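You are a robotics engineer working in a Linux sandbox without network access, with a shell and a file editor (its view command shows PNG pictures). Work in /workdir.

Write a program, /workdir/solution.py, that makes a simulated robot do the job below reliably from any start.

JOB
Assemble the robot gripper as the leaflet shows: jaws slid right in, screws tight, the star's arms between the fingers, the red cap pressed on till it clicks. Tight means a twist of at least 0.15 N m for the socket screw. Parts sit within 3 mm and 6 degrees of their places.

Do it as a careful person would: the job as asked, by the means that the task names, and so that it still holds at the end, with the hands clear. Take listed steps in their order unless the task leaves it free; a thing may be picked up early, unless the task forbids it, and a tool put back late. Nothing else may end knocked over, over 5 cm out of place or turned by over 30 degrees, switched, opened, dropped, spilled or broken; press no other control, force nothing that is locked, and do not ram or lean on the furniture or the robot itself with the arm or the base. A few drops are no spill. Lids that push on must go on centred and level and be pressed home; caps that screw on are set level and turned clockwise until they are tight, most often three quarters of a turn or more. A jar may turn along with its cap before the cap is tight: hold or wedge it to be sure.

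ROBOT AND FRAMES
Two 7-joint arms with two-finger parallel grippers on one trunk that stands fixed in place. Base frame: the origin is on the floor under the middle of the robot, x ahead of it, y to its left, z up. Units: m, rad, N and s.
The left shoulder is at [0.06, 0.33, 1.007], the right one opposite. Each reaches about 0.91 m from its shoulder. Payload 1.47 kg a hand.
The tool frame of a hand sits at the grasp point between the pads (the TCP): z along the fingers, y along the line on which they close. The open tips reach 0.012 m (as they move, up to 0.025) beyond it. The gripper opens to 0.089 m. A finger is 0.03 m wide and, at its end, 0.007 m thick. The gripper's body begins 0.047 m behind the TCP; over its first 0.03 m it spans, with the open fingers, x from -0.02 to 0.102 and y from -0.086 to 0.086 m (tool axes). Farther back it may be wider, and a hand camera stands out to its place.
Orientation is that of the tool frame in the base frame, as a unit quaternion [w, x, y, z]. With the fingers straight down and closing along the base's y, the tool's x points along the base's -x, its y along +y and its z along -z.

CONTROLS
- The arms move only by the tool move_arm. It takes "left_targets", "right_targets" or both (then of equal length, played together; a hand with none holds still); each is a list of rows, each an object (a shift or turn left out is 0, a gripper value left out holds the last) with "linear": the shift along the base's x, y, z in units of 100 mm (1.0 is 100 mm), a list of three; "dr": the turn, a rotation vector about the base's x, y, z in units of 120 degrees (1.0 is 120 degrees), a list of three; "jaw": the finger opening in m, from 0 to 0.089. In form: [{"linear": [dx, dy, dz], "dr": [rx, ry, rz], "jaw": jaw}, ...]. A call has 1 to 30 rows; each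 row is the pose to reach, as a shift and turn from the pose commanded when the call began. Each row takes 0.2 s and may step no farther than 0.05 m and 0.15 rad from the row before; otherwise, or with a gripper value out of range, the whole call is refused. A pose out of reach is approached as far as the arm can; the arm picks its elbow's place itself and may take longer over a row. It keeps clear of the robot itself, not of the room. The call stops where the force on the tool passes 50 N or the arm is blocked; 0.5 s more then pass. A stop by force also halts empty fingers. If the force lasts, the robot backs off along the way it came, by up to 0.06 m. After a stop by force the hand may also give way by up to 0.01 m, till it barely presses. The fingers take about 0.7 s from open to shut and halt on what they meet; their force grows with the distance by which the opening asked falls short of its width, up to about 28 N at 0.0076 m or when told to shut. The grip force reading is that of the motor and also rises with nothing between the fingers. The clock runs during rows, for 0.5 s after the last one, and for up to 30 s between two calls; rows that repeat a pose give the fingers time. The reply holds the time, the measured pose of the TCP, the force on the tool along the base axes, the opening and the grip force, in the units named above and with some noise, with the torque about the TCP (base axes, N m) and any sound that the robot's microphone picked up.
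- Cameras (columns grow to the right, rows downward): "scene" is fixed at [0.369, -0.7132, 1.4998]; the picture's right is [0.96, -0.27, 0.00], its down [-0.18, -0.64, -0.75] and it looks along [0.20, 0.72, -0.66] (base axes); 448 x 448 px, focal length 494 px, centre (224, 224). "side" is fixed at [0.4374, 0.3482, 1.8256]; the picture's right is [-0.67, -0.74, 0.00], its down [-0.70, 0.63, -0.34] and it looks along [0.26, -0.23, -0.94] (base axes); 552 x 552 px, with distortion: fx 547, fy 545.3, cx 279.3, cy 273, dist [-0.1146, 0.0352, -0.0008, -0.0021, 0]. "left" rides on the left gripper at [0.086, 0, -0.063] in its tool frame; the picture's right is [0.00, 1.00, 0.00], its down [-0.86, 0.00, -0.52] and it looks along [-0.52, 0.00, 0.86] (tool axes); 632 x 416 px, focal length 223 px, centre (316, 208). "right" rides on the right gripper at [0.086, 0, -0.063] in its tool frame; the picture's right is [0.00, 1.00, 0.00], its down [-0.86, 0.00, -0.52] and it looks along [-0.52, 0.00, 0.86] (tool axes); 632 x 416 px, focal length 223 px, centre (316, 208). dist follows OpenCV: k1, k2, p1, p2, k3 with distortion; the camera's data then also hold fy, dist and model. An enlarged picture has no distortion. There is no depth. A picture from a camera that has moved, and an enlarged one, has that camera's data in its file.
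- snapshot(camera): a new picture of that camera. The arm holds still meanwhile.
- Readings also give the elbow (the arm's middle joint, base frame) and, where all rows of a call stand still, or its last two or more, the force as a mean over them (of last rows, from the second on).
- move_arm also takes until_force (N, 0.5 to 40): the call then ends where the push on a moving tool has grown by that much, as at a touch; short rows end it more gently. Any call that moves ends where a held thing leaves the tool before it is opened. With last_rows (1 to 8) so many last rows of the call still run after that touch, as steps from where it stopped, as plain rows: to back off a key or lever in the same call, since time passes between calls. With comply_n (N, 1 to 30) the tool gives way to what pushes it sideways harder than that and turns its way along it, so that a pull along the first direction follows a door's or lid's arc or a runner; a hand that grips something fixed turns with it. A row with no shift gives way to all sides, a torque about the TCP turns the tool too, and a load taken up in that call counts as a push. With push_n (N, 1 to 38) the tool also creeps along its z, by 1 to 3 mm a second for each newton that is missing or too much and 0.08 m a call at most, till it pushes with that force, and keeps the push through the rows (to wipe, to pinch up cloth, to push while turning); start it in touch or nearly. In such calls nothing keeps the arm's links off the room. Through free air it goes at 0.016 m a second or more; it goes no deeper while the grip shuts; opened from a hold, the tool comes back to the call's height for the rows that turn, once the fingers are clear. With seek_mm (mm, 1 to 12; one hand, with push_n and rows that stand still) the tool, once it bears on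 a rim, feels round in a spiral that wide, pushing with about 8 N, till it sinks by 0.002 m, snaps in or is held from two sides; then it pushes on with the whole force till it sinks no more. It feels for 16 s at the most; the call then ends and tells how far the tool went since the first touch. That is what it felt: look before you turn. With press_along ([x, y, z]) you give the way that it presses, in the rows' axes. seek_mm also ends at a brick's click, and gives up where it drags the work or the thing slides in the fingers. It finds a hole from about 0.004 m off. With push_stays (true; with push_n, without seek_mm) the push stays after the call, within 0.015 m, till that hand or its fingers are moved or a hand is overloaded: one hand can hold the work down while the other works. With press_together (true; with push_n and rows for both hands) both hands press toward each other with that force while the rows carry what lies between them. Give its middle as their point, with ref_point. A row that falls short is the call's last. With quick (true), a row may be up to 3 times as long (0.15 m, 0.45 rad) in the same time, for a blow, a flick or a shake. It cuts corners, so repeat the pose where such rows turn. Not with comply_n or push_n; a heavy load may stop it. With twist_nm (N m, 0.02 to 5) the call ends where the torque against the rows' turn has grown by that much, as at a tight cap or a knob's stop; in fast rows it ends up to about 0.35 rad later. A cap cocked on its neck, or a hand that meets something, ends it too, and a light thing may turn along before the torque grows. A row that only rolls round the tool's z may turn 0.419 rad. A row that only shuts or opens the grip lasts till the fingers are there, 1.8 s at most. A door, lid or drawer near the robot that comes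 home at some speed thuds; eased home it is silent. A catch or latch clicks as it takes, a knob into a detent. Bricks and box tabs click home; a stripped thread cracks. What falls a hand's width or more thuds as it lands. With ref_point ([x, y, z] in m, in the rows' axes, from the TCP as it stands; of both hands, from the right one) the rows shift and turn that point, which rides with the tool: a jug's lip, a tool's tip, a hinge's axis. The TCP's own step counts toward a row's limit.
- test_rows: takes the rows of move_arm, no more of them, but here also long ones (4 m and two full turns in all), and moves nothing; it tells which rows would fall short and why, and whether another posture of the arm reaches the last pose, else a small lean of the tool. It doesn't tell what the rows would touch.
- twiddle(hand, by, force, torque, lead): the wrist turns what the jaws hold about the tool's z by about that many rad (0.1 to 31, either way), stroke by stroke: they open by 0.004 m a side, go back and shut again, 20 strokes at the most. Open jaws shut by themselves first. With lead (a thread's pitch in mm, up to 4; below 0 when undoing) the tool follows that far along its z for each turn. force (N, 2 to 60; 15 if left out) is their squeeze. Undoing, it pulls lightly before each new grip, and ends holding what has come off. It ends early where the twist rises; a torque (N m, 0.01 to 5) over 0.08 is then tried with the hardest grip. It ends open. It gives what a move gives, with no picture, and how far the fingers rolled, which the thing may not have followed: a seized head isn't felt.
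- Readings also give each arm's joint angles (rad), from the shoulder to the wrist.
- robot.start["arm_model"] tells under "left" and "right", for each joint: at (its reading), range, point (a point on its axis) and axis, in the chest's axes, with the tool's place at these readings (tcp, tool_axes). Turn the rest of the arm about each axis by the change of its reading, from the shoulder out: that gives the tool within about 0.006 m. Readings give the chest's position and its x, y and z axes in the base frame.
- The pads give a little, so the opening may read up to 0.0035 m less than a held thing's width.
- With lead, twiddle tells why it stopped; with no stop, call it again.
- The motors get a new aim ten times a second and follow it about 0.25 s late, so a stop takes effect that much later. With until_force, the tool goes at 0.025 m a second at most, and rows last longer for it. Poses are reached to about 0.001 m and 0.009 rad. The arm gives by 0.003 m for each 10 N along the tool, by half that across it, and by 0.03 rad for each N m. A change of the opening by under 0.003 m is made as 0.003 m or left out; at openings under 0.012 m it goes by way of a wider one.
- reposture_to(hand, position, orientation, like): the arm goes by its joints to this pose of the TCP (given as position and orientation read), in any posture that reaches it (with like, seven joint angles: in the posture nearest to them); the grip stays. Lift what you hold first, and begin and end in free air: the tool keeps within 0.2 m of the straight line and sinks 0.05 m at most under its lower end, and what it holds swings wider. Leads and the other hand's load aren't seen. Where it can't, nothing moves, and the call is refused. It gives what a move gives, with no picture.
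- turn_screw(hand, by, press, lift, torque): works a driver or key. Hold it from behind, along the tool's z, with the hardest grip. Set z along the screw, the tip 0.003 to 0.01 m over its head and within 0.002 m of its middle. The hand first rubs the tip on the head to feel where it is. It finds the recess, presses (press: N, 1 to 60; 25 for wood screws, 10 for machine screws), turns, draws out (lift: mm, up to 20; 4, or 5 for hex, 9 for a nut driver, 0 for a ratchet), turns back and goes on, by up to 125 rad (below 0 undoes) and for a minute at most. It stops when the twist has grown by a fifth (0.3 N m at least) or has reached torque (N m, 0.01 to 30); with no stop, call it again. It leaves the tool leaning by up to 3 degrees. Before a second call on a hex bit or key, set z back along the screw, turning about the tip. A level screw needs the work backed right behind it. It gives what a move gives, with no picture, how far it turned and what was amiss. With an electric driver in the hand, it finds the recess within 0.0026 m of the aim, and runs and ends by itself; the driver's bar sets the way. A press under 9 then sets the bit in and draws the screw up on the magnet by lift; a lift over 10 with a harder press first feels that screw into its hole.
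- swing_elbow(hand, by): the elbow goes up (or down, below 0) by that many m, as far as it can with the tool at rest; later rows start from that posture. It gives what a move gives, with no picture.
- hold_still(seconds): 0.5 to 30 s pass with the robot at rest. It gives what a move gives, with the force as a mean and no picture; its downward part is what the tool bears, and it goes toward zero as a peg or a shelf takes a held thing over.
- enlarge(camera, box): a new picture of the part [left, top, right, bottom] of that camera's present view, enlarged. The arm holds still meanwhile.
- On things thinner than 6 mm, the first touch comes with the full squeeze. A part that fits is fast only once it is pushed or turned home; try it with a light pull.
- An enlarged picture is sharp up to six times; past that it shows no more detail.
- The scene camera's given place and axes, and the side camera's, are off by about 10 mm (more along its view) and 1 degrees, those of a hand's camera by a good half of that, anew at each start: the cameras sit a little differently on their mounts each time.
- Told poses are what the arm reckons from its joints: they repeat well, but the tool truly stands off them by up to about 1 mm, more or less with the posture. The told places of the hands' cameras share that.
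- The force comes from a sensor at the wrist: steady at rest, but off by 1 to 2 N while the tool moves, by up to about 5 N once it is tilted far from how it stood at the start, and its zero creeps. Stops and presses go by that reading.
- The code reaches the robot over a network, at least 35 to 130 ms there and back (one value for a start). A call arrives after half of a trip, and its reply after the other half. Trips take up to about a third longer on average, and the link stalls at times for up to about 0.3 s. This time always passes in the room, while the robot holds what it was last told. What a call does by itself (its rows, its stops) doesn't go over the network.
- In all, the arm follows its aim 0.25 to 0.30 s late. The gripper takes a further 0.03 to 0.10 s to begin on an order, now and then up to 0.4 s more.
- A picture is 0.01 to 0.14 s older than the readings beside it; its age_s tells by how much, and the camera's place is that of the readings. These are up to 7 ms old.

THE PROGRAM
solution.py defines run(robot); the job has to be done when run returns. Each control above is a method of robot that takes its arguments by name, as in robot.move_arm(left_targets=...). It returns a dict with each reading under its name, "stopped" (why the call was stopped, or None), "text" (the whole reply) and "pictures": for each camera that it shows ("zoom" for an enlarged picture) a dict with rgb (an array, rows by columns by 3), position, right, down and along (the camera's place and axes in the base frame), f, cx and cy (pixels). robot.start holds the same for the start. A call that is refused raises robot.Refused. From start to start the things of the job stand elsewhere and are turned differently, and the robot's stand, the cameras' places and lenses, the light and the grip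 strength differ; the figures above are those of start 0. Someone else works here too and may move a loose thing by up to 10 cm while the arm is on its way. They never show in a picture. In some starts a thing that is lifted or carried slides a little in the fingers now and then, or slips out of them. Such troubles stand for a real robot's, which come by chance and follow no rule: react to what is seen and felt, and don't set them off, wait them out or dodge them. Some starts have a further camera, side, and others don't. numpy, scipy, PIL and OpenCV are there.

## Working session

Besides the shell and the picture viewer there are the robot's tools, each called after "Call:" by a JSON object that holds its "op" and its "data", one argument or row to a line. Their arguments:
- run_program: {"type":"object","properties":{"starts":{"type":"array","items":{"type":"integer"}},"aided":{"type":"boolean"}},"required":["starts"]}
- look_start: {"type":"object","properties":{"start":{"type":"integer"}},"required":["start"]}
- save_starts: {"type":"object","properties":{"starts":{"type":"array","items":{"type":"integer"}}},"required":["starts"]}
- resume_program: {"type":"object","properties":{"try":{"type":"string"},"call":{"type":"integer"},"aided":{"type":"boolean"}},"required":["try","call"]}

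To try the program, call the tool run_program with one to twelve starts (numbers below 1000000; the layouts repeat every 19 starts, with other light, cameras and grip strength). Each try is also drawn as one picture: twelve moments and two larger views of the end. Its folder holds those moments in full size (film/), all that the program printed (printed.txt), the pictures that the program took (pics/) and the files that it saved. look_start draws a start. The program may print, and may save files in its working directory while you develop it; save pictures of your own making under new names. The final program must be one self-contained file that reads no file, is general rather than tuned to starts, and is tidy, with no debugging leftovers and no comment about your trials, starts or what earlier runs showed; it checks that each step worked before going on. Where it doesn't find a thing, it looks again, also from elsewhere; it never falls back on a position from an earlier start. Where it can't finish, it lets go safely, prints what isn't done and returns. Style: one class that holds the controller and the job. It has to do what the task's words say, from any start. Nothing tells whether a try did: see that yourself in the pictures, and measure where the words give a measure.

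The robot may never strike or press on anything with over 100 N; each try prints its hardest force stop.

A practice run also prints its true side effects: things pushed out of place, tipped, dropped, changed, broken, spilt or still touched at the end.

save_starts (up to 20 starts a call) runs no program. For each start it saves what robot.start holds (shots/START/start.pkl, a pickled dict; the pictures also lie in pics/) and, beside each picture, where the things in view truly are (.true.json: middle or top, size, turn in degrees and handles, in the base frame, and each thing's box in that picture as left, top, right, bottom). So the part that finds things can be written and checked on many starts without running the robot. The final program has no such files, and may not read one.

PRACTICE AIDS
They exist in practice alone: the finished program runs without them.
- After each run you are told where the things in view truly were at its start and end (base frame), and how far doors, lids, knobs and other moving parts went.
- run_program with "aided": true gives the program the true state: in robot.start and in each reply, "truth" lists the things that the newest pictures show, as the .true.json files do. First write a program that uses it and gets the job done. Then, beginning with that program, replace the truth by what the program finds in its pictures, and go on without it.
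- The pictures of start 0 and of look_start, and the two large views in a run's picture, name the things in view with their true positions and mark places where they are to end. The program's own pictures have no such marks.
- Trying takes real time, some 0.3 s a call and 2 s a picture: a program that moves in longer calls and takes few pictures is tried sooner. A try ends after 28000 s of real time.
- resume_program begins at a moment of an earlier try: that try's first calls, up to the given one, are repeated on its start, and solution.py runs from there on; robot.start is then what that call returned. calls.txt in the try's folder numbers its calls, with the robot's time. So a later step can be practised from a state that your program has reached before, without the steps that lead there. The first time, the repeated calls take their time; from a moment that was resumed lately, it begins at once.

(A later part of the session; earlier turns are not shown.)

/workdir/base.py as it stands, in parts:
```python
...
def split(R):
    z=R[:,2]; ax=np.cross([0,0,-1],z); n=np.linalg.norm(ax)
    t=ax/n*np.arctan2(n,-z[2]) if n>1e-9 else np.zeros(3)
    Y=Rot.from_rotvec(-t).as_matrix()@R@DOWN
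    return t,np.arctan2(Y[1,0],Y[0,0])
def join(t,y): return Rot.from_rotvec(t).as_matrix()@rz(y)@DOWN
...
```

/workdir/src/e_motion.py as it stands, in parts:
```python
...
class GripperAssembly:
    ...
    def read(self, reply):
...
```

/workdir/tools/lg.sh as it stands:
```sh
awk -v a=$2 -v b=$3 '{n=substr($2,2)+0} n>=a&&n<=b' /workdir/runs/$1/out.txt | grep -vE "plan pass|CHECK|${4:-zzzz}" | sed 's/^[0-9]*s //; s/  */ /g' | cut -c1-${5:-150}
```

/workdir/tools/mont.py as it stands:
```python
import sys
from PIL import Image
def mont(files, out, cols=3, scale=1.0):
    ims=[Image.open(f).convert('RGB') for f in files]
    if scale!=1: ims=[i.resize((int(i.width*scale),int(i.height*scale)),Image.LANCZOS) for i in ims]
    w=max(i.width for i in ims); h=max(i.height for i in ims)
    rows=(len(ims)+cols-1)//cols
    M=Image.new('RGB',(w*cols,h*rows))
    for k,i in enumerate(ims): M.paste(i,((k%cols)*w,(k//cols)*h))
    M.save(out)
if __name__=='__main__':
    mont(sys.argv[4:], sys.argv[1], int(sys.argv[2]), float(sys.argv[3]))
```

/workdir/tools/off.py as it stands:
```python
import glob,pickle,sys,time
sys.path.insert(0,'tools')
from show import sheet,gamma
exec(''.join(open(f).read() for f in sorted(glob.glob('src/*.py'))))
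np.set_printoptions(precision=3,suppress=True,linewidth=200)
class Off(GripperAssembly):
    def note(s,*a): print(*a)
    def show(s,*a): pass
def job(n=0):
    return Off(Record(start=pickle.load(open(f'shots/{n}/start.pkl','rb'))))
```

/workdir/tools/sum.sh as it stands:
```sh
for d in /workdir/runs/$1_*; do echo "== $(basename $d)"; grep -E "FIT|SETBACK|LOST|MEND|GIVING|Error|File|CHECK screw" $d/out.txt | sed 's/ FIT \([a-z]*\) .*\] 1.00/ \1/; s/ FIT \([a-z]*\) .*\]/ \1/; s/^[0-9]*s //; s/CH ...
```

```bash
cd /workdir && cat src/b_models.py
```

```text
# ---------------------------------------------------------------- the things of the job (mm)

THIRDS = (0, 120, 240)
SIDE_ON = mm(rx=90)


def sector(half_slot, outer, flare_at, flare):
    """The land between two of the body's slots; its slot walls flare towards the rim."""
    rim, hub = np.arcsin((half_slot + flare) / outer) / DEG, np.arcsin(half_slot / 24.35) / DEG
    mirrored = carry(mm(rz=120), np.array([flare_at, -half_slot, 0]))[:2]
    return [(flare_at, half_slot), *arc(outer, rim, 120 - rim), mirrored, *arc(24.35, 120 - hub, hub, count=9)]


def rounded(half_x, half_y, radius):
    return [point for k, (x, y) in enumerate(((1, 1), (-1, 1), (-1, -1), (1, -1)))
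            for point in arc(radius, 90 * k, 90 * k + 90, (x * (half_x - radius), y * (half_y - radius)), 3)]


def nosed(half_width, chamfer_x, chamfer_y):
    side = [(-23.45, half_width - chamfer_y), (-23.45 + chamfer_x, half_width), (23.45, half_width)]
    return side + [(x, -y) for x, y in side[::-1]]


def tongue(half_width, back, front, radius):
    side = [(half_width, back), *arc(radius, 0, 90, (half_width - radius, front - radius), 4)]
    return side + [(-x, z) for x, z in side[::-1]]


def build_models():
    """Each model stands on its origin with z up, as it does in the finished gripper; x points outward."""
    star_arm = [(7, -5.9), *arc(9.3, -141, 141, (50, 0), 11), (7, 5.9)]
    return {
        "body": model([
            box((-74, 74), (-74, 74), (0, 12), drawn=False),
            rod(50, 12, 29, drawn=False),
            rod(62.4, 28, 42, drawn=False),
            solid([(24.3, 41), (62.4, 41), (62.4, 66), (24.3, 66)]),
            *[solid(sector(15.67, 62.4, 55.5, 1.7), (66, 74.9), at=mm(rz=a)) for a in THIRDS],
            *[solid(sector(10.7, 52.75, 46.2, 1.85), (74.9, 84.8), at=mm(rz=a)) for a in THIRDS],
            *[rod(6.4, 12, 18, at=mm(x, y)) for x in (-61, 61) for y in (-61, 61)],
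            *[rod(6, 62, 80, at=mm(z=47, rz=a) @ mm(ry=90), drawn=False) for a in (150, 210)],
        ], spacing=2.0),
        "sleeve": model([solid([(19.5, 0), (23.6, 0), (23.6, 23), (22.6, 24), (20.5, 24), (19.5, 23)])],
                        "yellow", 1.5, folds=0, flips=True),
        "piston": model([solid([(0, 0), (18.85, 0), (18.85, 22), (17.9, 23), (15, 23), (15, 43), (14, 44), (6.95, 44),
                                (6.95, 87), (6, 88), (4.5, 88), (4.5, 109.5), (3, 111), (0, 111)])],
                        "bright", 1.5, folds=0),
        "jaw": model([
            solid(nosed(14.9, 3.9, 2.9), (0, 7.9)),
            solid(nosed(9.9, 2.9, 1.9), (7.9, 18)),
            box((-14.4, 23.45), (-9.9, 9.9), (10, 30.9), holes=[bore(5.3, 19, 30.9, 0.8, at=mm(14.5)),
                                                                bore(4.2, 19, 30.9, 0.8, at=mm(-5))]),
        ], "black", 1.5),
        "cover": model([solid([(7.9, 0), (22.5, 0), (22.5, 2.3), (12, 2.3), (12, 13.8), (11, 14.8), (7.9, 14.8)])],
                       "blue", 1.5, folds=0),
        "dowel": model([solid([(0, 0), (4, 0), (5, 1), (5, 21), (4, 22), (0, 22)])], "bright", 0.8,
                       folds=0, flips=True),
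        "finger": model([
            box((-19.6, 20), (-11.9, 11.9), (0, 12.9), holes=[bore(4.5, -3, 12.9, 1, at=mm(-10.5))]),
            solid([(2.3, 12.9), (20, 12.9), (20, 40), (11, 61.7), (2.3, 61.7)], (-11.9, 11.9), at=SIDE_ON),
            box((0.9, 2.3), (-8.8, 8.8), (44.3, 59.7)),
        ], "bright", 1.5),
        "screw": model([solid([(0, 0), (3.3, 0), (4, 0.7), (4, 20), (6.5, 20), (6.5, 27.8), (3.7, 27.8), (3.7, 24),
                               (0, 24)])], "black", 0.8, folds=0),
        "star": model([
            solid([(4.95, 0), (10.1, 0), (10.1, 13.9), (4.95, 13.9)]),
            *[solid(star_arm, (0, 3.6), at=mm(rz=a)) for a in THIRDS],
        ], "yellow", 1.5, folds=3),
        "cap": model([solid([(0, 10), (4.7, 10), (4.7, 0), (10, 0), (10, 12.8), (7, 15.8), (0, 15.8)])], "red",
                     folds=0),
        "key": model([
            solid(arc(3.4, 30, 330, count=6), (0, 89)),
            solid([(0, 88.5), (4.9, 88.5), (8.5, 105), (0, 105)]),
            *soft_box((38, 10.15, 10.15), 4.8, mm(z=114)),
        ], "yellow", 1.5, folds=2),
        "tip": model([solid(arc(3.4, 30, 330, count=6), (0, 12)), rod(3.5, 11, 30, drawn=False)], spacing=0.3),
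        "socket": model([solid(arc(3.55, 30, 330, count=6), (20, 24))], spacing=0.3),
        "holder": model([solid(rounded(21.9, 21.9, 3), (0, 49.3), holes=[bore(4, 4, 49.3, 1)]),
                         box((-8.9, 8.9), (-38, 38), (0, 3))], "bright", 2.0, folds=2),
        "rack": model([solid(rounded(34.9, 57.4, 4), (0, 21.6),
                             holes=[bore(5, 4, 21.6, 1, at=mm(x, y)) for x in (-20, 20) for y in (-40, 0, 40)]),
                       box((-8.9, 8.9), (-73.4, 73.4), (0, 3))], "bright", 2.0, folds=2),
        "fingertip": model([
            solid(tongue(14.6, -38.6, -1.4, 2.9), (-2.1, 0), at=SIDE_ON),
            solid(tongue(15.7, -39.8, 0, 3.7), (-7, -2.1), at=SIDE_ON),
            solid(tongue(7.9, -50, -7.1, 7.2), (-13.8, -7), at=SIDE_ON),
            rod(6, -13.2, 13.2, at=mm(0, 10.7, -45.9, ry=90)),
            solid([(1, -43), (17, -43), (38, -60), (38, -80), (-14, -80), (-14, -62)], (-12.5, 12.5),
                  at=mm(rz=90) @ SIDE_ON, drawn=False),
        ], spacing=1.1),
    }


# Opposite faces to grip by: a frame midway between them with its y across, the width between them,
# and the faces' extent along that frame's x and z.
GRIP_FACES = {
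    "sleeve": [(mm(), 47.2, (0, 0), (1, 23.5))],
    "piston": [(mm(), 13.9, (0, 0), (45, 87)), (mm(), 37.7, (0, 0), (1, 22))],
    "jaw": [(mm(), 19.8, (-13, 22), (9, 30.5)), (mm(4.5, rz=90), 37.9, (-9, 9), (19, 30.5)),
            (mm(rz=90), 46.9, (-8, 8), (0, 17)), (mm(z=15.45, rx=90), 30.9, (-13, 22), (-9, 9))],
    "cover": [(mm(), 24, (0, 0), (3, 14))],
    "dowel": [(mm(), 10, (0, 0), (1, 21)), (mm(z=11, rx=90), 22, (-3, 3), (-3, 3))],
    "finger": [(mm(), 23.8, (3, 14), (2, 60)), (mm(0.2, rz=90), 39.6, (-11, 11), (0, 12.5)),
               (mm(11.15, rz=90), 17.7, (-11, 11), (14, 40))],
    "screw": [(mm(), 13, (0, 0), (20, 27.5)), (mm(), 8, (0, 0), (1, 19)), (mm(z=13.9, rx=90), 27.8, (-3, 3), (-3, 3))],
    "star": [(mm(), 21.5, (0, 0), (4, 13.5))],
    "cap": [(mm(), 20, (0, 0), (0, 12.8))],
    "key": [(mm(rz=90), 76, (-5, 5), (109, 119)), (mm(rz=90), 5.9, (0, 0), (60, 75))],
}


# ---------------------------------------------------------------- the robot's hand

FINGERS_DOWN = mm(ry=180)


def tip_reach(opening):
    """How far the fingertips stand beyond the TCP: their links swing on an arc."""
    return np.sqrt(0.055 ** 2 - (opening / 2 - 0.009) ** 2) - 0.0299


def fingertip_poses(opening):
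    return [mm(rz=side) @ pose((0, opening / 2, tip_reach(opening))) for side in (0, 180)]


@functools.lru_cache(maxsize=None)
def hand_points(opening_mm):
    """Points over the hand and wrist in the tool frame, and the extra room that each of them needs."""
    opening = opening_mm * MM
    half, tip, heel = opening_mm / 2, tip_reach(opening) / MM, 62 + 0.27 * opening_mm
    pad = skin_of([solid(tongue(15.7, -40, 0, 3.7), (-7, 0), at=SIDE_ON),
                   solid(tongue(7.9, -40, -7.1, 7.2), (-13.8, -6), at=SIDE_ON)], 3 * MM)
    links = [(half + 1, tip - 40), (half + 17, tip - 40), (half + 40, tip - 52), (heel, tip - 60), (heel, -75), (5, -75),
             (5, -47)]
    bulk = skin_of([*[solid(links, (-15, 15), at=mm(rz=a) @ SIDE_ON) for a in (-90, 90)],
                    solid([(-22, -47), (22, -47), (40, -75), (70, -75), (70, -52), (112, -52), (112, -130),
                           (-57, -130), (-57, -78), (-40, -75)], (-52, 52), at=SIDE_ON),
                    rod(48, -330, -110)], 8 * MM)
    pads = np.concatenate([carry(place, pad) for place in fingertip_poses(opening)])
    return np.r_[pads, bulk], np.repeat((0, 3 * MM), (len(pads), len(bulk)))


def tool_pose(position, yaw, lean=(0, 0, 0)):
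    return pose(position, lean) @ pose(turn=UP * yaw) @ FINGERS_DOWN


def lean_and_yaw(tool):
    lean = swing(-UP, tool[:3, 2])
    return lean, heading((pose(turn=-lean) @ tool @ FINGERS_DOWN)[:3, 0])


def grasps_of(shape, faces):
    """Ways to hold a model: the tool's pose in the model's frame, the width, and how poor the hold is."""
    grasps = []
    pitches = [*range(-165, 181, 15), -22, -8, 8, 22]
    offsets = [side * offset for side in (1, -1) for offset in (3.5, 7, 10, 13, 15.5, 18)[:3 if shape.folds else 6]]
    for (frame, width, across, heights), pitch in itertools.product(faces, pitches):
        if shape.folds == 0 and (pitch < 0 if across == (0, 0) else pitch != 90):
            continue
        tool = frame @ FINGERS_DOWN @ mm(ry=pitch)
        face = carry(inv(tool) @ frame, grid(np.linspace(*across, 9), [0], np.linspace(*heights, 61)) * MM) / MM
        pads = hand_points(round(width + 2))[0][::3]
        pads = pads[pads[:, 2] > -0.06]
        for depth, offset in itertools.product((4, 5, 6.5, 8, 10, 13, 18, 28)[width > 10:], [0, *offsets]):
            tip = face[:, 2].min() + depth
            covered = face[face[:, 2] < tip - 1]
            centre = covered[:, 0].mean() + offset
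            contact = covered[abs(covered[:, 0] - centre) < 13.5]
            length = norm(np.ptp(contact, axis=0)) if len(contact) else 0
            held = tool @ pose((centre * MM, 0, tip * MM - tip_reach(width * MM)))
            if length < 3.5 or tip > face[:, 2].max() + 5 or any(
                    clearance([(shape, inv(held @ mm(z=-back)))], pads, MM).min() < 0.4 * MM for back in (0, 12)):
                continue
            cost = (5 / length) ** 2 + 3 / length + 0.4 * (offset / 10) ** 2
            grasps += [Record(tool=held @ mm(rz=side), width=width * MM, depth=depth * MM, cost=cost)
                       for side in (0, 180)]
    return grasps


def alike(shape, place, count=24):
    """The poses in which a model looks just as in this one."""
    folds = shape.folds or count
    flips = [np.eye(4), nudged(np.eye(4), turn=(0, np.pi, 0), pivot=shape.middle)][:1 + shape.flips]
    return [place @ mm(rz=360 * k / folds) @ flip for flip in flips for k in range(folds)]


@functools.lru_cache(maxsize=None)
def hand_corners(opening_mm):
    """The few points of the hand that are the first to meet something."""
    opening = opening_mm * MM
    pad = np.r_[grid([-15.7, 15.7], [0.5, 7], [-3.5, -20]), grid([-12, -4, 4, 12], [0.5, 7], [0]),
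                grid([-5, 5], [13.8], [-9]), grid([-15, 15], [17], [-42]), grid([0], [40], [-52])] * MM
    return np.concatenate([carry(place, pad) for place in fingertip_poses(opening)]
                          + [grid([-22, 22, 112], [-40, 0, 40], [-50]) * MM, grid([-50], [0], [-85, -150]) * MM])
```

```bash
cd /workdir && grep -E "^## (231|233|356|423|546) " runs/023_start3/replies.txt | cut -c1-700; sh tools/lg.sh 023_start3 200 233 "zzz" 160; python3 tools/mont.py v/m.png 3 0.7 runs/023_start3/o0229_*.jpg runs/023_start3/o0232_*.jpg runs/023_start3/o0352_*.jpg runs/023_start3/o0355_*.jpg
```

```text
## 231 move_arm {'right_targets': 12} clock: 540.5 | left_position: [0.4196, 0.4809, 1.0599] | left_orientation: [0.002, 0.992, 0.001, 0.129] | left_ft_force: [0.4, 0.1, 0.4] | left_mean force: [0.25, 0.04, 0.26] | left_torque: [-0.01, 0.07, 0.0] | left_gripper_width: 0.0248 | left_gripper_force: 0.1 | left_joint angles: [-0.157, -0.511, -0.244, 2.311, -0.023, 1.087, -0.375] | left_elbow: [-0.0402, 0.327, 1.288] | right_position: [0.3903, -0.3573, 0.7787] | right_orientation: [0.001, 0.721, -0.693, 0.0] | right_ft_force: [0.2, 0.3, -0.1] | right_mean force: [0.78, 0.14, -0.85] | right_torque: [-0.05, 0.05, 0.0] | right_gripper_width: 0.0196 | right_gripper_force: 0.1 | right_joint angles: [-
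## 233 move_arm {'right_targets': 4, 'until_force': 5} clock: 542.6 | left_position: [0.4195, 0.481, 1.0599] | left_orientation: [0.002, 0.992, 0.001, 0.129] | left_ft_force: [0.5, 0.0, 0.5] | left_torque: [0.01, 0.08, 0.01] | left_gripper_width: 0.0248 | left_gripper_force: 0.0 | left_joint angles: [-0.157, -0.511, -0.244, 2.311, -0.023, 1.087, -0.375] | left_elbow: [-0.0402, 0.327, 1.288] | right_position: [0.3898, -0.3575, 0.7653] | right_orientation: [0.001, 0.721, -0.693, -0.001] | right_ft_force: [0.1, 0.2, 0.9] | right_torque: [-0.02, 0.02, 0.01] | right_gripper_width: 0.0196 | right_gripper_force: 0.1 | right_joint angles: [-1.655, -0.234, 1.676, 2.723, 0.548, 0.457, 1.052] | right_e
## 356 move_arm {'right_targets': 4, 'until_force': 5} clock: 811.4 | left_position: [0.4197, 0.4809, 1.0597] | left_orientation: [-0.001, 0.991, -0.002, 0.13] | left_ft_force: [0.2, 0.1, 0.0] | left_torque: [-0.01, 0.03, 0.0] | left_gripper_width: 0.0248 | left_gripper_force: 0.2 | left_joint angles: [-0.368, -0.497, -0.072, 2.314, 0.084, 1.086, -0.469] | left_elbow: [-0.0291, 0.3001, 1.29] | right_position: [0.3894, -0.3572, 0.7654] | right_orientation: [-0.003, 0.724, -0.69, 0.001] | right_ft_force: [0.0, 0.3, 0.8] | right_torque: [-0.08, 0.06, 0.0] | right_gripper_width: 0.0196 | right_gripper_force: 0.4 | right_joint angles: [-1.15, 0.002, 1.066, 2.754, 0.002, 0.38, 1.436] | right_elbow
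## 423 move_arm {'right_targets': 4, 'until_force': 5} clock: 955.9 | left_position: [0.4195, 0.4812, 1.0597] | left_orientation: [0.001, 0.991, -0.001, 0.131] | left_ft_force: [0.2, 0.2, -0.4] | left_torque: [-0.02, 0.01, 0.0] | left_gripper_width: 0.0248 | left_gripper_force: 0.1 | left_joint angles: [-0.045, -0.529, -0.333, 2.314, -0.084, 1.086, -0.328] | left_elbow: [-0.0459, 0.3418, 1.2851] | right_position: [0.3899, -0.3577, 0.7654] | right_orientation: [0.0, 0.721, -0.693, 0.0] | right_ft_force: [0.3, 0.5, 0.1] | right_torque: [-0.1, 0.05, 0.01] | right_gripper_width: 0.0196 | right_gripper_force: 0.4 | right_joint angles: [-0.89, 0.005, 0.803, 2.749, -0.01, 0.389, 1.456] | right_elbo
## 546 move_arm {'right_targets': 4, 'until_force': 5} clock: 1217.3 | left_position: [0.4196, 0.4809, 1.0596] | left_orientation: [-0.001, 0.992, -0.001, 0.13] | left_ft_force: [0.8, 0.4, 0.0] | left_torque: [-0.05, 0.11, 0.0] | left_gripper_width: 0.0248 | left_gripper_force: 0.0 | left_joint angles: [0.108, -0.562, -0.45, 2.311, -0.175, 1.098, -0.25] | left_elbow: [-0.053, 0.365, 1.2799] | right_position: [0.3895, -0.3579, 0.7654] | right_orientation: [0.001, 0.722, -0.692, -0.001] | right_ft_force: [0.5, 0.7, -0.3] | right_torque: [-0.12, 0.1, 0.01] | right_gripper_width: 0.0196 | right_gripper_force: 0.0 | right_joint angles: [-1.7, -0.073, 1.655, 2.745, 0.19, 0.4, 1.306] | right_elbow:
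#200 bearings [0.37 -0.01 0.22] 0.84 [0.50 -0.10 -0.88]
#200 locate jaw [0.78 0.39 0.00 0.00 0.00 -0.25] 0.59 
#202 insert False [0.71 0.22 0.60 -0.07 0.22 -0.20] [-0.9 -1.1 4.0] 
#205 locate dowel [0.37 -0.47 -0.10 0.00 0.00 0.00] 0.77 
#205 FIT dowel [0.377 0.020 0.739] 1.00
#209 inspect dowel [-1.3 0.2 -0.4] 0.58 0.57 0.18
#209 plan right 2.65 0.0080 1.01 0.0000 False
#212 before [-0.50 0.16 -0.39 -0.00 -0.00 0.00] 0.65
#214 closed 0.0101 0.0100 [-0.10 0.30 -0.10] [-0.30 0.04 0.08 -0.09 0.07 -0.09]
#218 grip [-0.06 -0.10 -0.09 0.04 0.56 0.00] 0.55 0.55 0.0101
#219 bearings [-0.09 0.06 -0.29] 0.72 [0.87 -0.11 -0.31]
#219 locate jaw [0.59 -0.07 0.00 0.00 0.00 0.09] 0.57 
#221 insert False [-0.02 0.61 0.16 0.07 -0.04 -0.16] [-0.4 -0.3 2.4] 
#224 locate dowel [0.02 0.24 -0.13 0.00 0.00 0.00] 0.77 
#225 FIT dowel [0.390 -0.329 0.745] 0.0000
#229 inspect dowel [0.5 -0.4 -2.5] 0.55 0.55 2.17
#229 plan right 8.94 0.0040 2.74 90.00 False
#232 before [-0.05 0.51 -0.15 0.00 0.00 -0.08] 0.43
#233 SETBACK the right arm was stopped: stopped in row 4 (right hand): the force on the tool changed by as much as was asked; the commanded pose now lies on the
```

View /workdir/v/m.png

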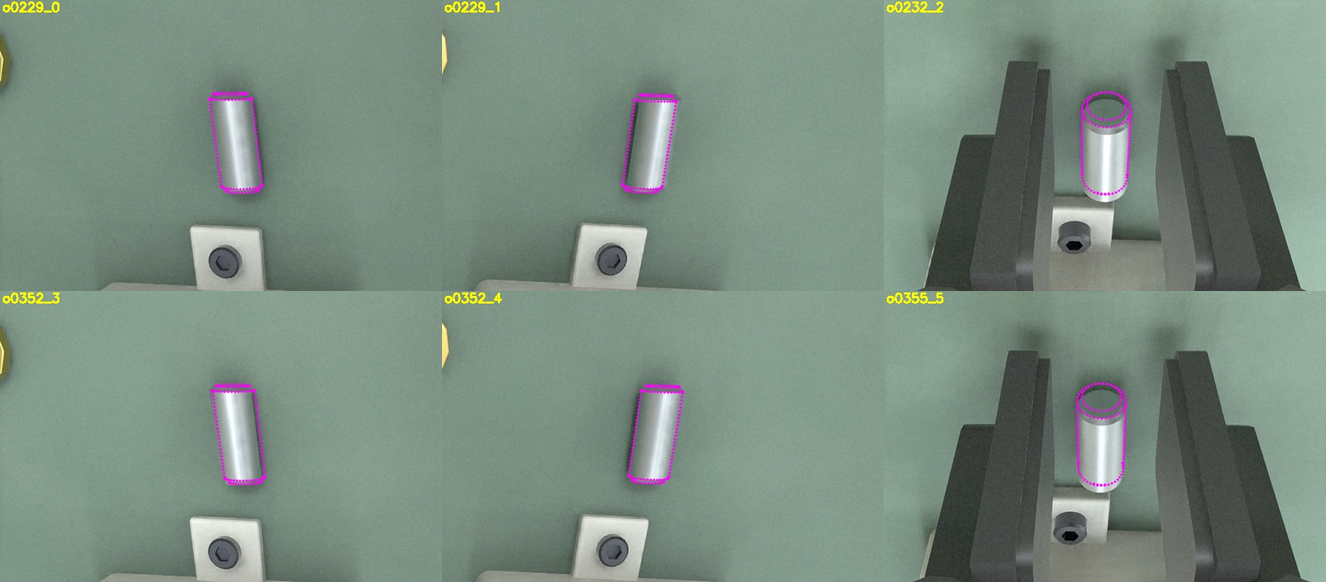

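```bash
cd /workdir && sh tools/sum.sh 023 900 | sed 's/SETBACK/!/g' | grep -A1 -E "start(6|11|14)"; n=$(grep "finger slipped" runs/023_start6/out.txt | head -1 | awk '{print substr($2,2)}'); sh tools/lg.sh 023_start6 $((n-14)) $((n+50)) "locate|bearings|found (star|cap|screw)|inspect screw" 130; for k in $((n-3)) $((n-2)) $((n-1)) $n; do grep -E "^## $k " runs/023_start6/replies.txt | sed 's/| right_.*chest axes[^|]*//; s/| left_joint.*left_elbow[^|]*//' | cut -c1-520; done
```

```text
== 023_start11
#58 sleeve;#78 piston;#97 jaw;#116 jaw;#136 jaw;#155 cover;#175 dowel;#194 dowel;#213 dowel;#233 finger;#253 finger;#272 finger;#285 ! the finger slipped out of the fingers ;#320 finger;#339 finger;#353 ! the finger slipped out of the fingers ;#399 finger -0.0000;#406 ! the right arm falls short of its goal ;#454 finger -0.23;#462 ! the finger is not where it was ;#511 finger 0.0000;#518 ! the right arm falls short of its goal ;#566 finger 0.0000;#573 ! the finger is not where it was ;#621 ! no finger is in sight and within reach ;
--
== 023_start14
#53 sleeve;#75 piston;#95 jaw;#102 ! the jaw is not where it was ;#135 jaw;#154 jaw;#173 jaw;#188 ! the jaw sits askew in the fingers ;#227 jaw;#241 ! the jaw slipped out of the fingers ;#276 jaw;#290 ! the jaw slipped out of the fingers ;#323 jaw -0.21;#332 ! the left arm was stopped: stopped in row 5 (left hand): the force on the tool changed by as much as was asked; the commanded pose now lies on the row's line, as far along as the tool got ;#363 jaw -0.21;#372 ! the left arm was stopped: stopped in row 4 (left hand): the force on the tool changed by as much as was asked; the commanded pose now lies on the row's line, as far along as the tool got ;#404 jaw -0.21;#413 ! the left arm was stopped: stopped in row 5 (left hand):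 the force on the tool changed by as much as was asked; the commanded pose now lies on the row's line, as far along as the
--
== 023_start6
#78 sleeve;#98 piston;#120 jaw;#139 jaw;#158 jaw;#177 cover;#184 ! the cover is not where it was ;#248 cover;#268 dowel;#287 dowel;#307 dowel;#327 finger;#341 ! the finger slipped out of the fingers ;#396 finger;#416 finger;#436 ! no finger is in sight and within reach ;#497 ! no finger is in sight and within reach ;#569 ! no finger is in sight and within reach ;#633 ! no finger is in sight and within reach ;#699 ! no finger is in sight and within reach ;#739 ! no finger is in sight and within reach ;
#327 FIT finger [0.689 0.203 0.740] 1.00
#332 inspect finger [-0.09 0.70 -0.86] 0.66 0.66 0.0515
#332 plan left 0.81 0.0280 0.14 0.0000 False
#335 before [-0.21 -0.32 -0.07 -0.00 0.00 -0.05] 0.71
#337 closed 0.0240 0.0238 [0.30 0.40 0.50] [-0.16 -0.27 0.42 -0.09 -0.07 0.15]
#341 SETBACK the finger slipped out of the fingers 
#372 found finger 0.79 0.79 [0.586 0.113 0.740] 1.00
#372 found finger 0.73 0.73 [0.683 0.089 0.740] 1.00
#372 found finger 0.67 0.67 [0.885 0.300 0.751] 0.0000
## 338 move_arm {'left_targets': 3} clock: 735.2 | left_position: [0.6859, 0.1955, 0.8167] | left_orientation: [0.001, 0.81, 0.586, 0.0] | left_ft_force: [0.3, 0.3, 1.0] | left_torque: [-0.01, 0.08, 0.02] | left_gripper_width: 0.024 | left_gripper_force: 27.5 
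## 339 move_arm {'left_targets': 3} clock: 736.4 | left_position: [0.6854, 0.1958, 0.8456] | left_orientation: [0.0, 0.81, 0.586, 0.0] | left_ft_force: [0.4, 0.1, -0.4] | left_torque: [-0.02, 0.05, 0.02] | left_gripper_width: 0.024 | left_gripper_force: 27.5 
## 340 move_arm {'left_targets': 26} clock: 738.1 | left_position: [0.6813, 0.1852, 0.9745] | left_orientation: [0.0, 0.839, 0.545, 0.001] | left_ft_force: [0.6, 0.6, 0.2] | left_torque: [-0.09, 0.09, 0.03] | left_gripper_width: 0.0 | left_gripper_force: 22.5 | heard: thud | stopped in row 5 (left hand): the held thing left the tool; the commanded pose is now the measured one
## 341 move_arm {'left_targets': 1} clock: 739.2 | left_position: [0.6812, 0.1848, 0.9747] | left_orientation: [0.001, 0.839, 0.544, 0.002] | left_ft_force: [0.6, 0.3, 0.4] | left_mean force: [0.48, 0.35, 0.43] | left_torque: [-0.05, 0.09, 0.02] | left_gripper_width: 0.004 | left_gripper_force: 0.1 
```

View /workdir/runs/023_start11/film.png

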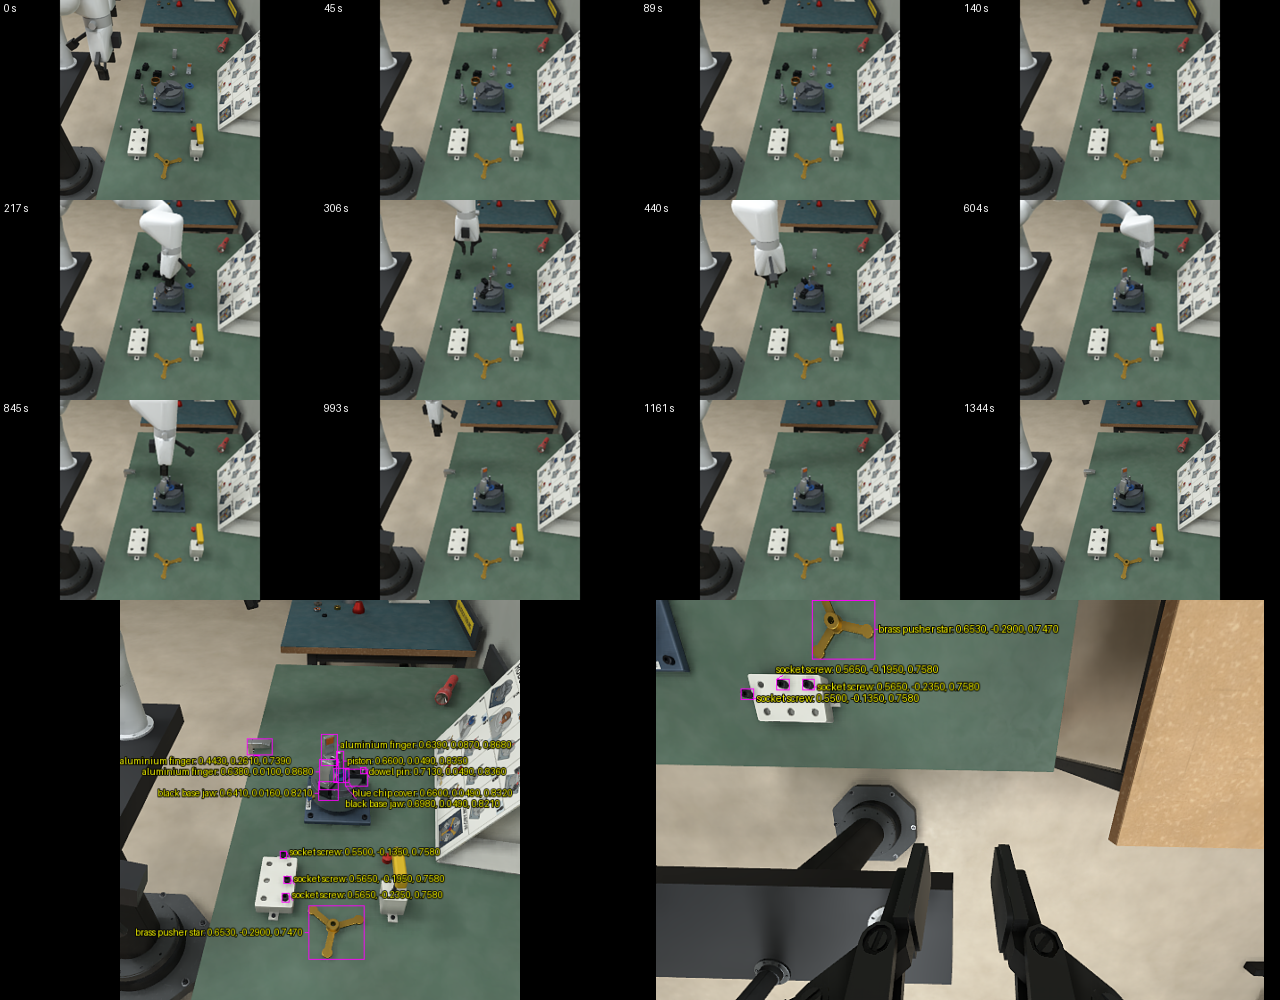

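```bash
cd /workdir && sh tools/lg.sh 023_start14 95 102 "bearings" 130;  sh tools/lg.sh 023_start14 173 332 "locate|bearings|found (star|cap|screw|finger|dowel|cover)|inspect (screw|dowel)" 130; python3 tools/mont.py v/m.png 3 0.7 runs/023_start14/o0099_*.jpg runs/023_start14/o0102_*.jpg runs/023_start14/o0188_*.jpg runs/023_start14/o032[4-9]_*.jpg runs/023_start14/o033[0-2]_*.jpg
```

```text
#95 locate piston [-0.07 -0.40 0.00 -0.12 -0.13 -0.00] 0.56 
#95 FIT jaw [0.537 0.296 0.739] 1.00
#99 inspect jaw [-1.3 1.0 1.4] 0.72 0.73 0.46
#99 plan left 1.12 0.0080 0.14 8.00 False
#102 before [-0.03 -0.03 -0.01 0.01 -0.00 -0.06] 0.0046
#102 SETBACK the jaw is not where it was 
#173 FIT jaw [0.565 0.359 0.739] 1.00
#178 inspect jaw [-1.3 0.8 1.1] 0.73 0.74 0.43
#178 plan left 3.78 0.0050 0.98 30.00 False
#181 before [-0.08 -0.35 0.37 -0.04 0.00 -0.07] 0.78
#183 closed 0.0198 0.0198 [0.90 -0.20 -0.10] [-0.24 -0.10 0.01 -0.06 -0.06 0.04]
#188 grip [-0.00 0.00 0.00 0.00 -0.00 -0.00] 0.0000 0.0000 0.0198
#188 SETBACK the jaw sits askew in the fingers 
#191 grip [0.02 0.99 -0.02 -0.45 0.04 0.17] 0.74 0.74 0.0198
#227 found jaw 0.87 0.87 [0.565 0.359 0.739] 1.00
#227 FIT jaw [0.565 0.359 0.739] 1.00
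#232 inspect jaw [-1.1 0.9 1.8] 0.69 0.69 0.45
#232 plan left 3.78 0.0050 0.98 30.00 False
#235 before [0.15 -0.40 0.57 -0.04 0.00 -0.07] 0.76
#237 closed 0.0198 0.0198 [0.30 -0.20 -0.20] [-0.35 0.15 -0.04 -0.13 -0.15 0.04]
#241 SETBACK the jaw slipped out of the fingers 
#272 found jaw 0.80 0.80 [0.737 0.249 0.740] 1.00
#276 FIT jaw [0.737 0.249 0.740] 1.00
#281 inspect jaw [-0.66 0.73 -0.39] 0.69 0.71 0.57
#281 plan left 2.77 0.0050 0.18 8.00 True
#284 before [0.17 -0.34 0.36 -0.01 0.00 -0.05] 0.78
#286 closed 0.0198 0.0198 [0.30 0.20 -0.10] [-0.36 0.07 0.35 -0.08 -0.05 -0.21]
#290 SETBACK the jaw slipped out of the fingers 
#323 found jaw 0.63 0.63 [0.569 0.274 0.756] -0.21
#323 FIT jaw [0.569 0.274 0.756] -0.21
#328 inspect jaw [4.0 7.3 0.3] 0.58 0.56 1.12
#328 plan left 5.34 0.0130 0.22 90.00 True
#331 before [0.00 -0.34 -0.07 -0.04 0.00 -0.16] 0.38
#332 SETBACK the left arm was stopped: stopped in row 5 (left hand): the force on the tool changed by as much as was asked; the co
```

View /workdir/v/m.png

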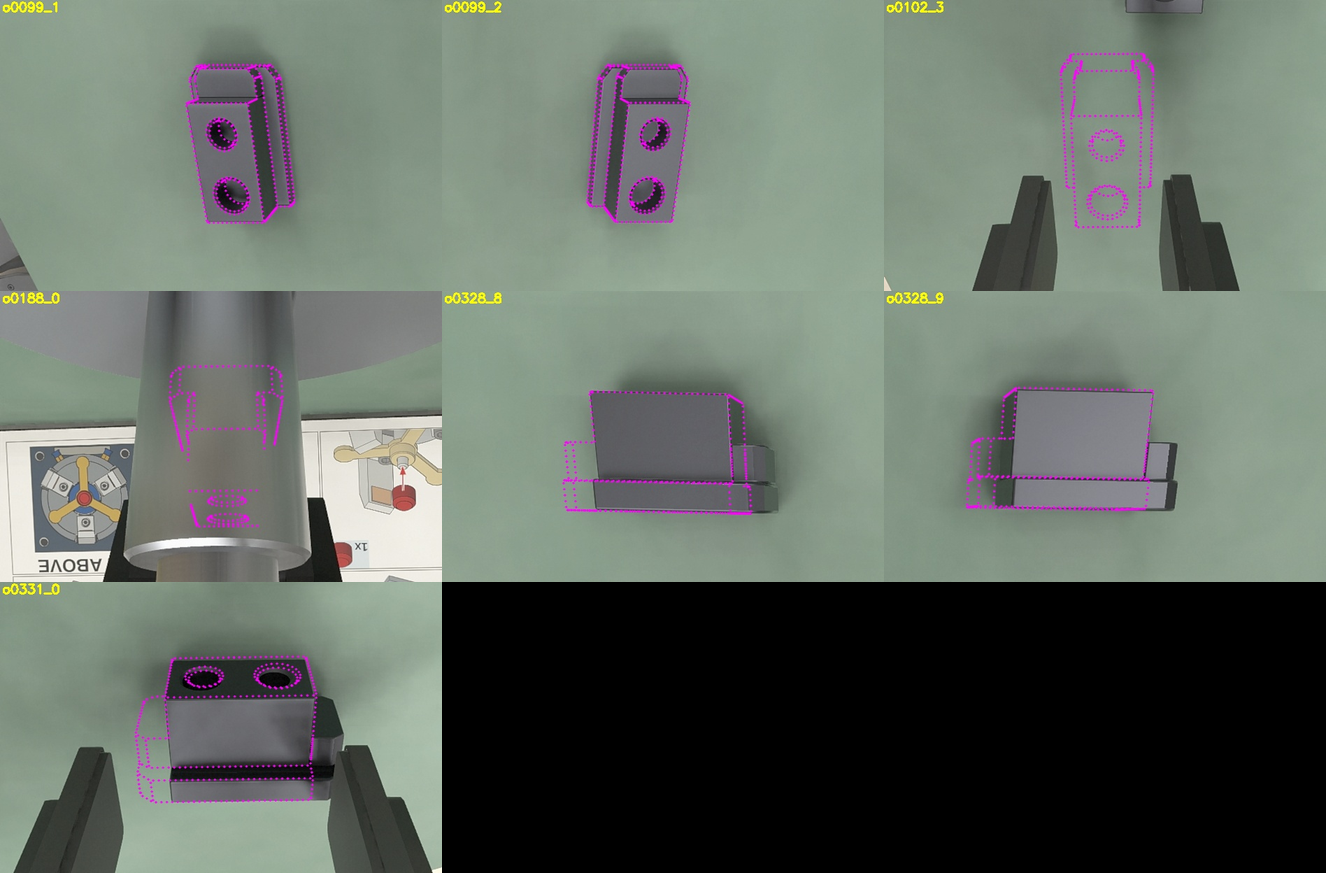

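```bash
cd /workdir && cat > tools/drops.py <<'E'
import glob,re,sys
for d in sorted(glob.glob('runs/0*')):
    if int(d[5:8])<int(sys.argv[1]): continue
    try: out=open(d+'/out.txt').read().splitlines(); rep=open(d+'/replies.txt').read().splitlines()
    except FileNotFoundError: continue
    for l in rep:
        if 'left the tool' in l:
            n=int(l.split()[1]); h='left' if 'left_targets' in l else 'right'
            pos=re.search(h+r'_position: (\[.*?\])',l)[1]
            kind=[o.split()[3] for o in out if ' FIT ' in o and int(o.split()[1][1:])<n][-1]
            sb=[o for o in out if 'slipped' in o and int(o.split()[1][1:])>=n][:1]
            kind=sb[0].split()[4] if sb else kind
            after=[' '.join(o.split()[5:]) for o in out if f'found {kind}' in o and n<int(o.split()[1][1:])<n+70][:3]
            print(d[5:],n,kind,pos,'->',after)
E
python3 tools/drops.py 10 | cut -c1-260; sh tools/lg.sh 023_start12 205 260 "locate|bearings|found (star|cap|screw|finger)" 130 | tail -14; cat tools/pl.py | head -40; cat tools/st.py
```

```text
021_start0 178 jaw [0.7539, 0.0485, 0.8569] -> ['[0.788 0.047 0.740] 1.00', '[0.788 0.047 0.740] 1.00']
021_start2 83 sleeve [0.6134, -0.1931, 0.9395] -> ['[0.615 -0.235 0.743] 1.00']
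021_start2 165 jaw [0.4308, 0.1578, 0.8116] -> ['[0.454 0.061 0.740] 1.00', '[0.472 -0.011 0.740] 1.00', '[0.435 0.159 0.740] 1.00']
021_start2 166 jaw [0.4309, 0.1581, 0.8471] -> ['[0.454 0.061 0.740] 1.00', '[0.472 -0.011 0.740] 1.00', '[0.435 0.159 0.740] 1.00']
022_start0 139 jaw [0.5148, 0.1731, 0.9702] -> ['0.81 [0.552 0.202 0.739] 1.00', '0.78 [0.528 0.331 0.739] 1.00']
022_start0 341 finger [0.7362, 0.221, 0.9767] -> ['0.81 [0.730 0.211 0.752] 0.0000']
022_start0 1326 screw [0.6457, 0.0698, 0.8989] -> ['0.73 [0.642 0.081 0.830] 1.00']
022_start10 279 finger [0.5154, 0.0661, 0.8484] -> ['0.86 [0.611 0.119 0.741] 1.00', '0.85 [0.522 0.114 0.764] -0.40']
022_start10 1072 star [0.5829, -0.5475, 0.7915] -> ['0.91 [0.583 -0.548 0.741] 1.00']
022_start11 268 finger [0.6861, 0.2501, 0.8467] -> ['0.85 [0.670 0.267 0.752] 0.0000', '0.79 [0.766 0.271 0.740] 1.00']
023_start11 284 finger [0.7599, 0.2716, 0.8279] -> ['0.76 [0.774 0.266 0.740] 1.00']
023_start11 352 finger [0.5307, 0.3219, 0.982] -> ['0.35 [0.474 0.261 0.761] -0.0000', '0.21 [0.702 0.049 0.835] 1.00']
023_start14 240 jaw [0.6431, 0.169, 0.9708] -> ['0.80 [0.737 0.249 0.740] 1.00']
023_start14 289 jaw [0.7248, 0.2578, 0.9702] -> ['0.63 [0.569 0.274 0.756] -0.21']
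023_start6 340 finger [0.6813, 0.1852, 0.9745] -> ['0.79 [0.586 0.113 0.740] 1.00', '0.73 [0.683 0.089 0.740] 1.00', '0.67 [0.885 0.300 0.751] 0.0000']
#207 inspect dowel [-1.7 -0.8 0.5] 0.68 0.69 0.62
#207 plan right 3.49 0.0065 2.12 8.00 False
#210 before [0.00 0.48 0.03 0.00 -0.00 0.00] 0.86
#212 closed 0.0099 0.0100 [0.300 -0.200 1.000] [0.43 -0.53 -0.06 -0.17 -0.11 -0.20]
#216 grip [0.30 -0.33 0.15 0.06 0.14 0.19] 0.75 0.75 0.0099
#219 insert False [0.9 -0.7 1.1 -0.1 0.0 0.2] [-0.6 2.1 3.5] 
#224 SETBACK no dowel is in sight and within reach 
exec(open('tools/st.py').read())
STATE={'sleeve':53,'piston':134,'jaw':230,'cover':249,'dowel':307,'finger':385,'screw':449,'star':871,'cap':891}
def setup(kind,bx,by,k,dx,dy,yaw,z=0):
    j=state('021_start2',STATE[kind]); sh=pose((bx-j.body.place[0,3],by-j.body.place[1,3],0))
    for t in j.things: t.place=sh@t.place
    j.clutter=[(m,sh@p) for m,p in j.clutter]; j.survey.corner=j.survey.corner+sh[:3,3]
    t=j.each(kind,fitted=False)[0]; t.place=pose(j.body.place[:3,3]+(dx,dy,z),UP*yaw*DEG)@t.shape.rests[k].place
    return j,t
def tell(j,t,p):
    g=p.grasp; ob=j.scene(t); a=p.start@g.tool; b=p.end@g.tool
    print(' ->',p.arm.name,'cost %.1f hold %.2f depth %.1f width %.0f gap %.1f'%(p.cost,g.cost,g.depth/MM,g.width/MM,p.gap/MM),'lean %.0f(cam %.1f) %.0f(cam %.1f)'%(np.arccos(-a[2,2])/DEG,a[2,0],np.arccos(-b[2,2])/DEG,b[2,0]),'strain %.2f %.2f'%(j.strain(p.arm,a),j.strain(p.arm,b)),'crowd %.2f %.2f'%(j.exact_crowding(g,p.start,ob,p.gap),j.exact_crowding(g,p.end,ob,2.5*MM)),'to',p.seat and p.seat.host.kind,p.end[2,:3].round(1))
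if __name__=='__main__':
  for a in eval(sys.argv[1]):
    j,t=setup(*a); t0=time.time()
    try: tell(j,t,j.plan(t,j.seats(t.kind)))
    except RuntimeError as e: print(e)
    print(a,'%.1fs'%(time.time()-t0))
exec(open('tools/off.py').read())
import json,os,re
def state(run,n):
    st=pickle.load(open(f'runs/{run}/state_{n}.pkl','rb')); j=job()
    j.things,j.misses,j.surveys,j.clutter,j.working,j.survey=[st[k] for k in 'things misses surveys clutter working survey'.split()]
    for t in j.things: t.shape=j.models[t.kind]
    for h,a in j.arms.items(): vars(a).update({'mount': mm(86, 0, -63) @ mm(ry=-31.11) @ mm(rz=90), **st['arms'][h]})
    j.body=j.things[0]; j.bench=j.body.place[2,3]; return j
def pics(j,run,n,count=12):
    hands={}
    for l in open(f'runs/{run}/replies.txt'):
        m=re.match(r"## (\d+) move_arm \{'(\w+)_targets",l)
        if m: hands[int(m[1])]=(m[2],float(re.search(m[2]+r'_gripper_width: ([-\d.]+)',l)[1]))
    out=[]
    calls=[int(l.split()[0]) for l in open(f'runs/{run}/calls.txt') if l.split()[-1]=='enlarge']
    for k,f in [x for x in zip(calls,sorted(glob.glob(f'runs/{run}/pics/*_zoom.png'),key=lambda f:int(os.path.basename(f).split('_')[0]))) if x[0]<=n][-count:]:
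        p=json.load(open(f[:-3]+'json')); p['rgb']=cv2.imread(f)[...,::-1]
        v=make_view(p); h,v.opening=hands[max(i for i in hands if i<k)]; v.n=k; out.append(j.calibrated(j.arms[h],v))
    return out
def crop(v,point,half,size=300,things=(),g=.7):
    l=carry(inv(v.camera),np.array(point,float)); u,w=pixels(v,l); s=size/(2*half*v.f/l[2]); A=np.array([[s,0,size/2-s*u],[0,s,size/2-s*w]])
    im=cv2.warpAffine((255*(v.rgb/255.)**g).astype(np.uint8),A,(size,size),flags=cv2.INTER_CUBIC)
    for sh,pl in things:
        for x,y in pixels(v,carry(inv(v.camera)@pl,visible_edges(v,sh,pl)[0]))*s+A[:,2]: cv2.circle(im,(int(x*16),int(y*16)),14,(255,0,255),-1,cv2.LINE_AA,4)
    return im
def save(T,cols=4,name='v/m.png'):
    T=T+[T[0]*0]*(-len(T)%cols); cv2.imwrite(name,np.vstack([np.hstack(T[i:i+cols]) for i in range(0,len(T),cols)])[...,::-1])
def nearest(V,p,k=4): return [v for v in sorted(V,key=lambda v:norm(v.camera[:3,3]-p)) if in_picture(v,pixels(v,carry(inv(v.camera),np.array(p,float))))][:k]
```

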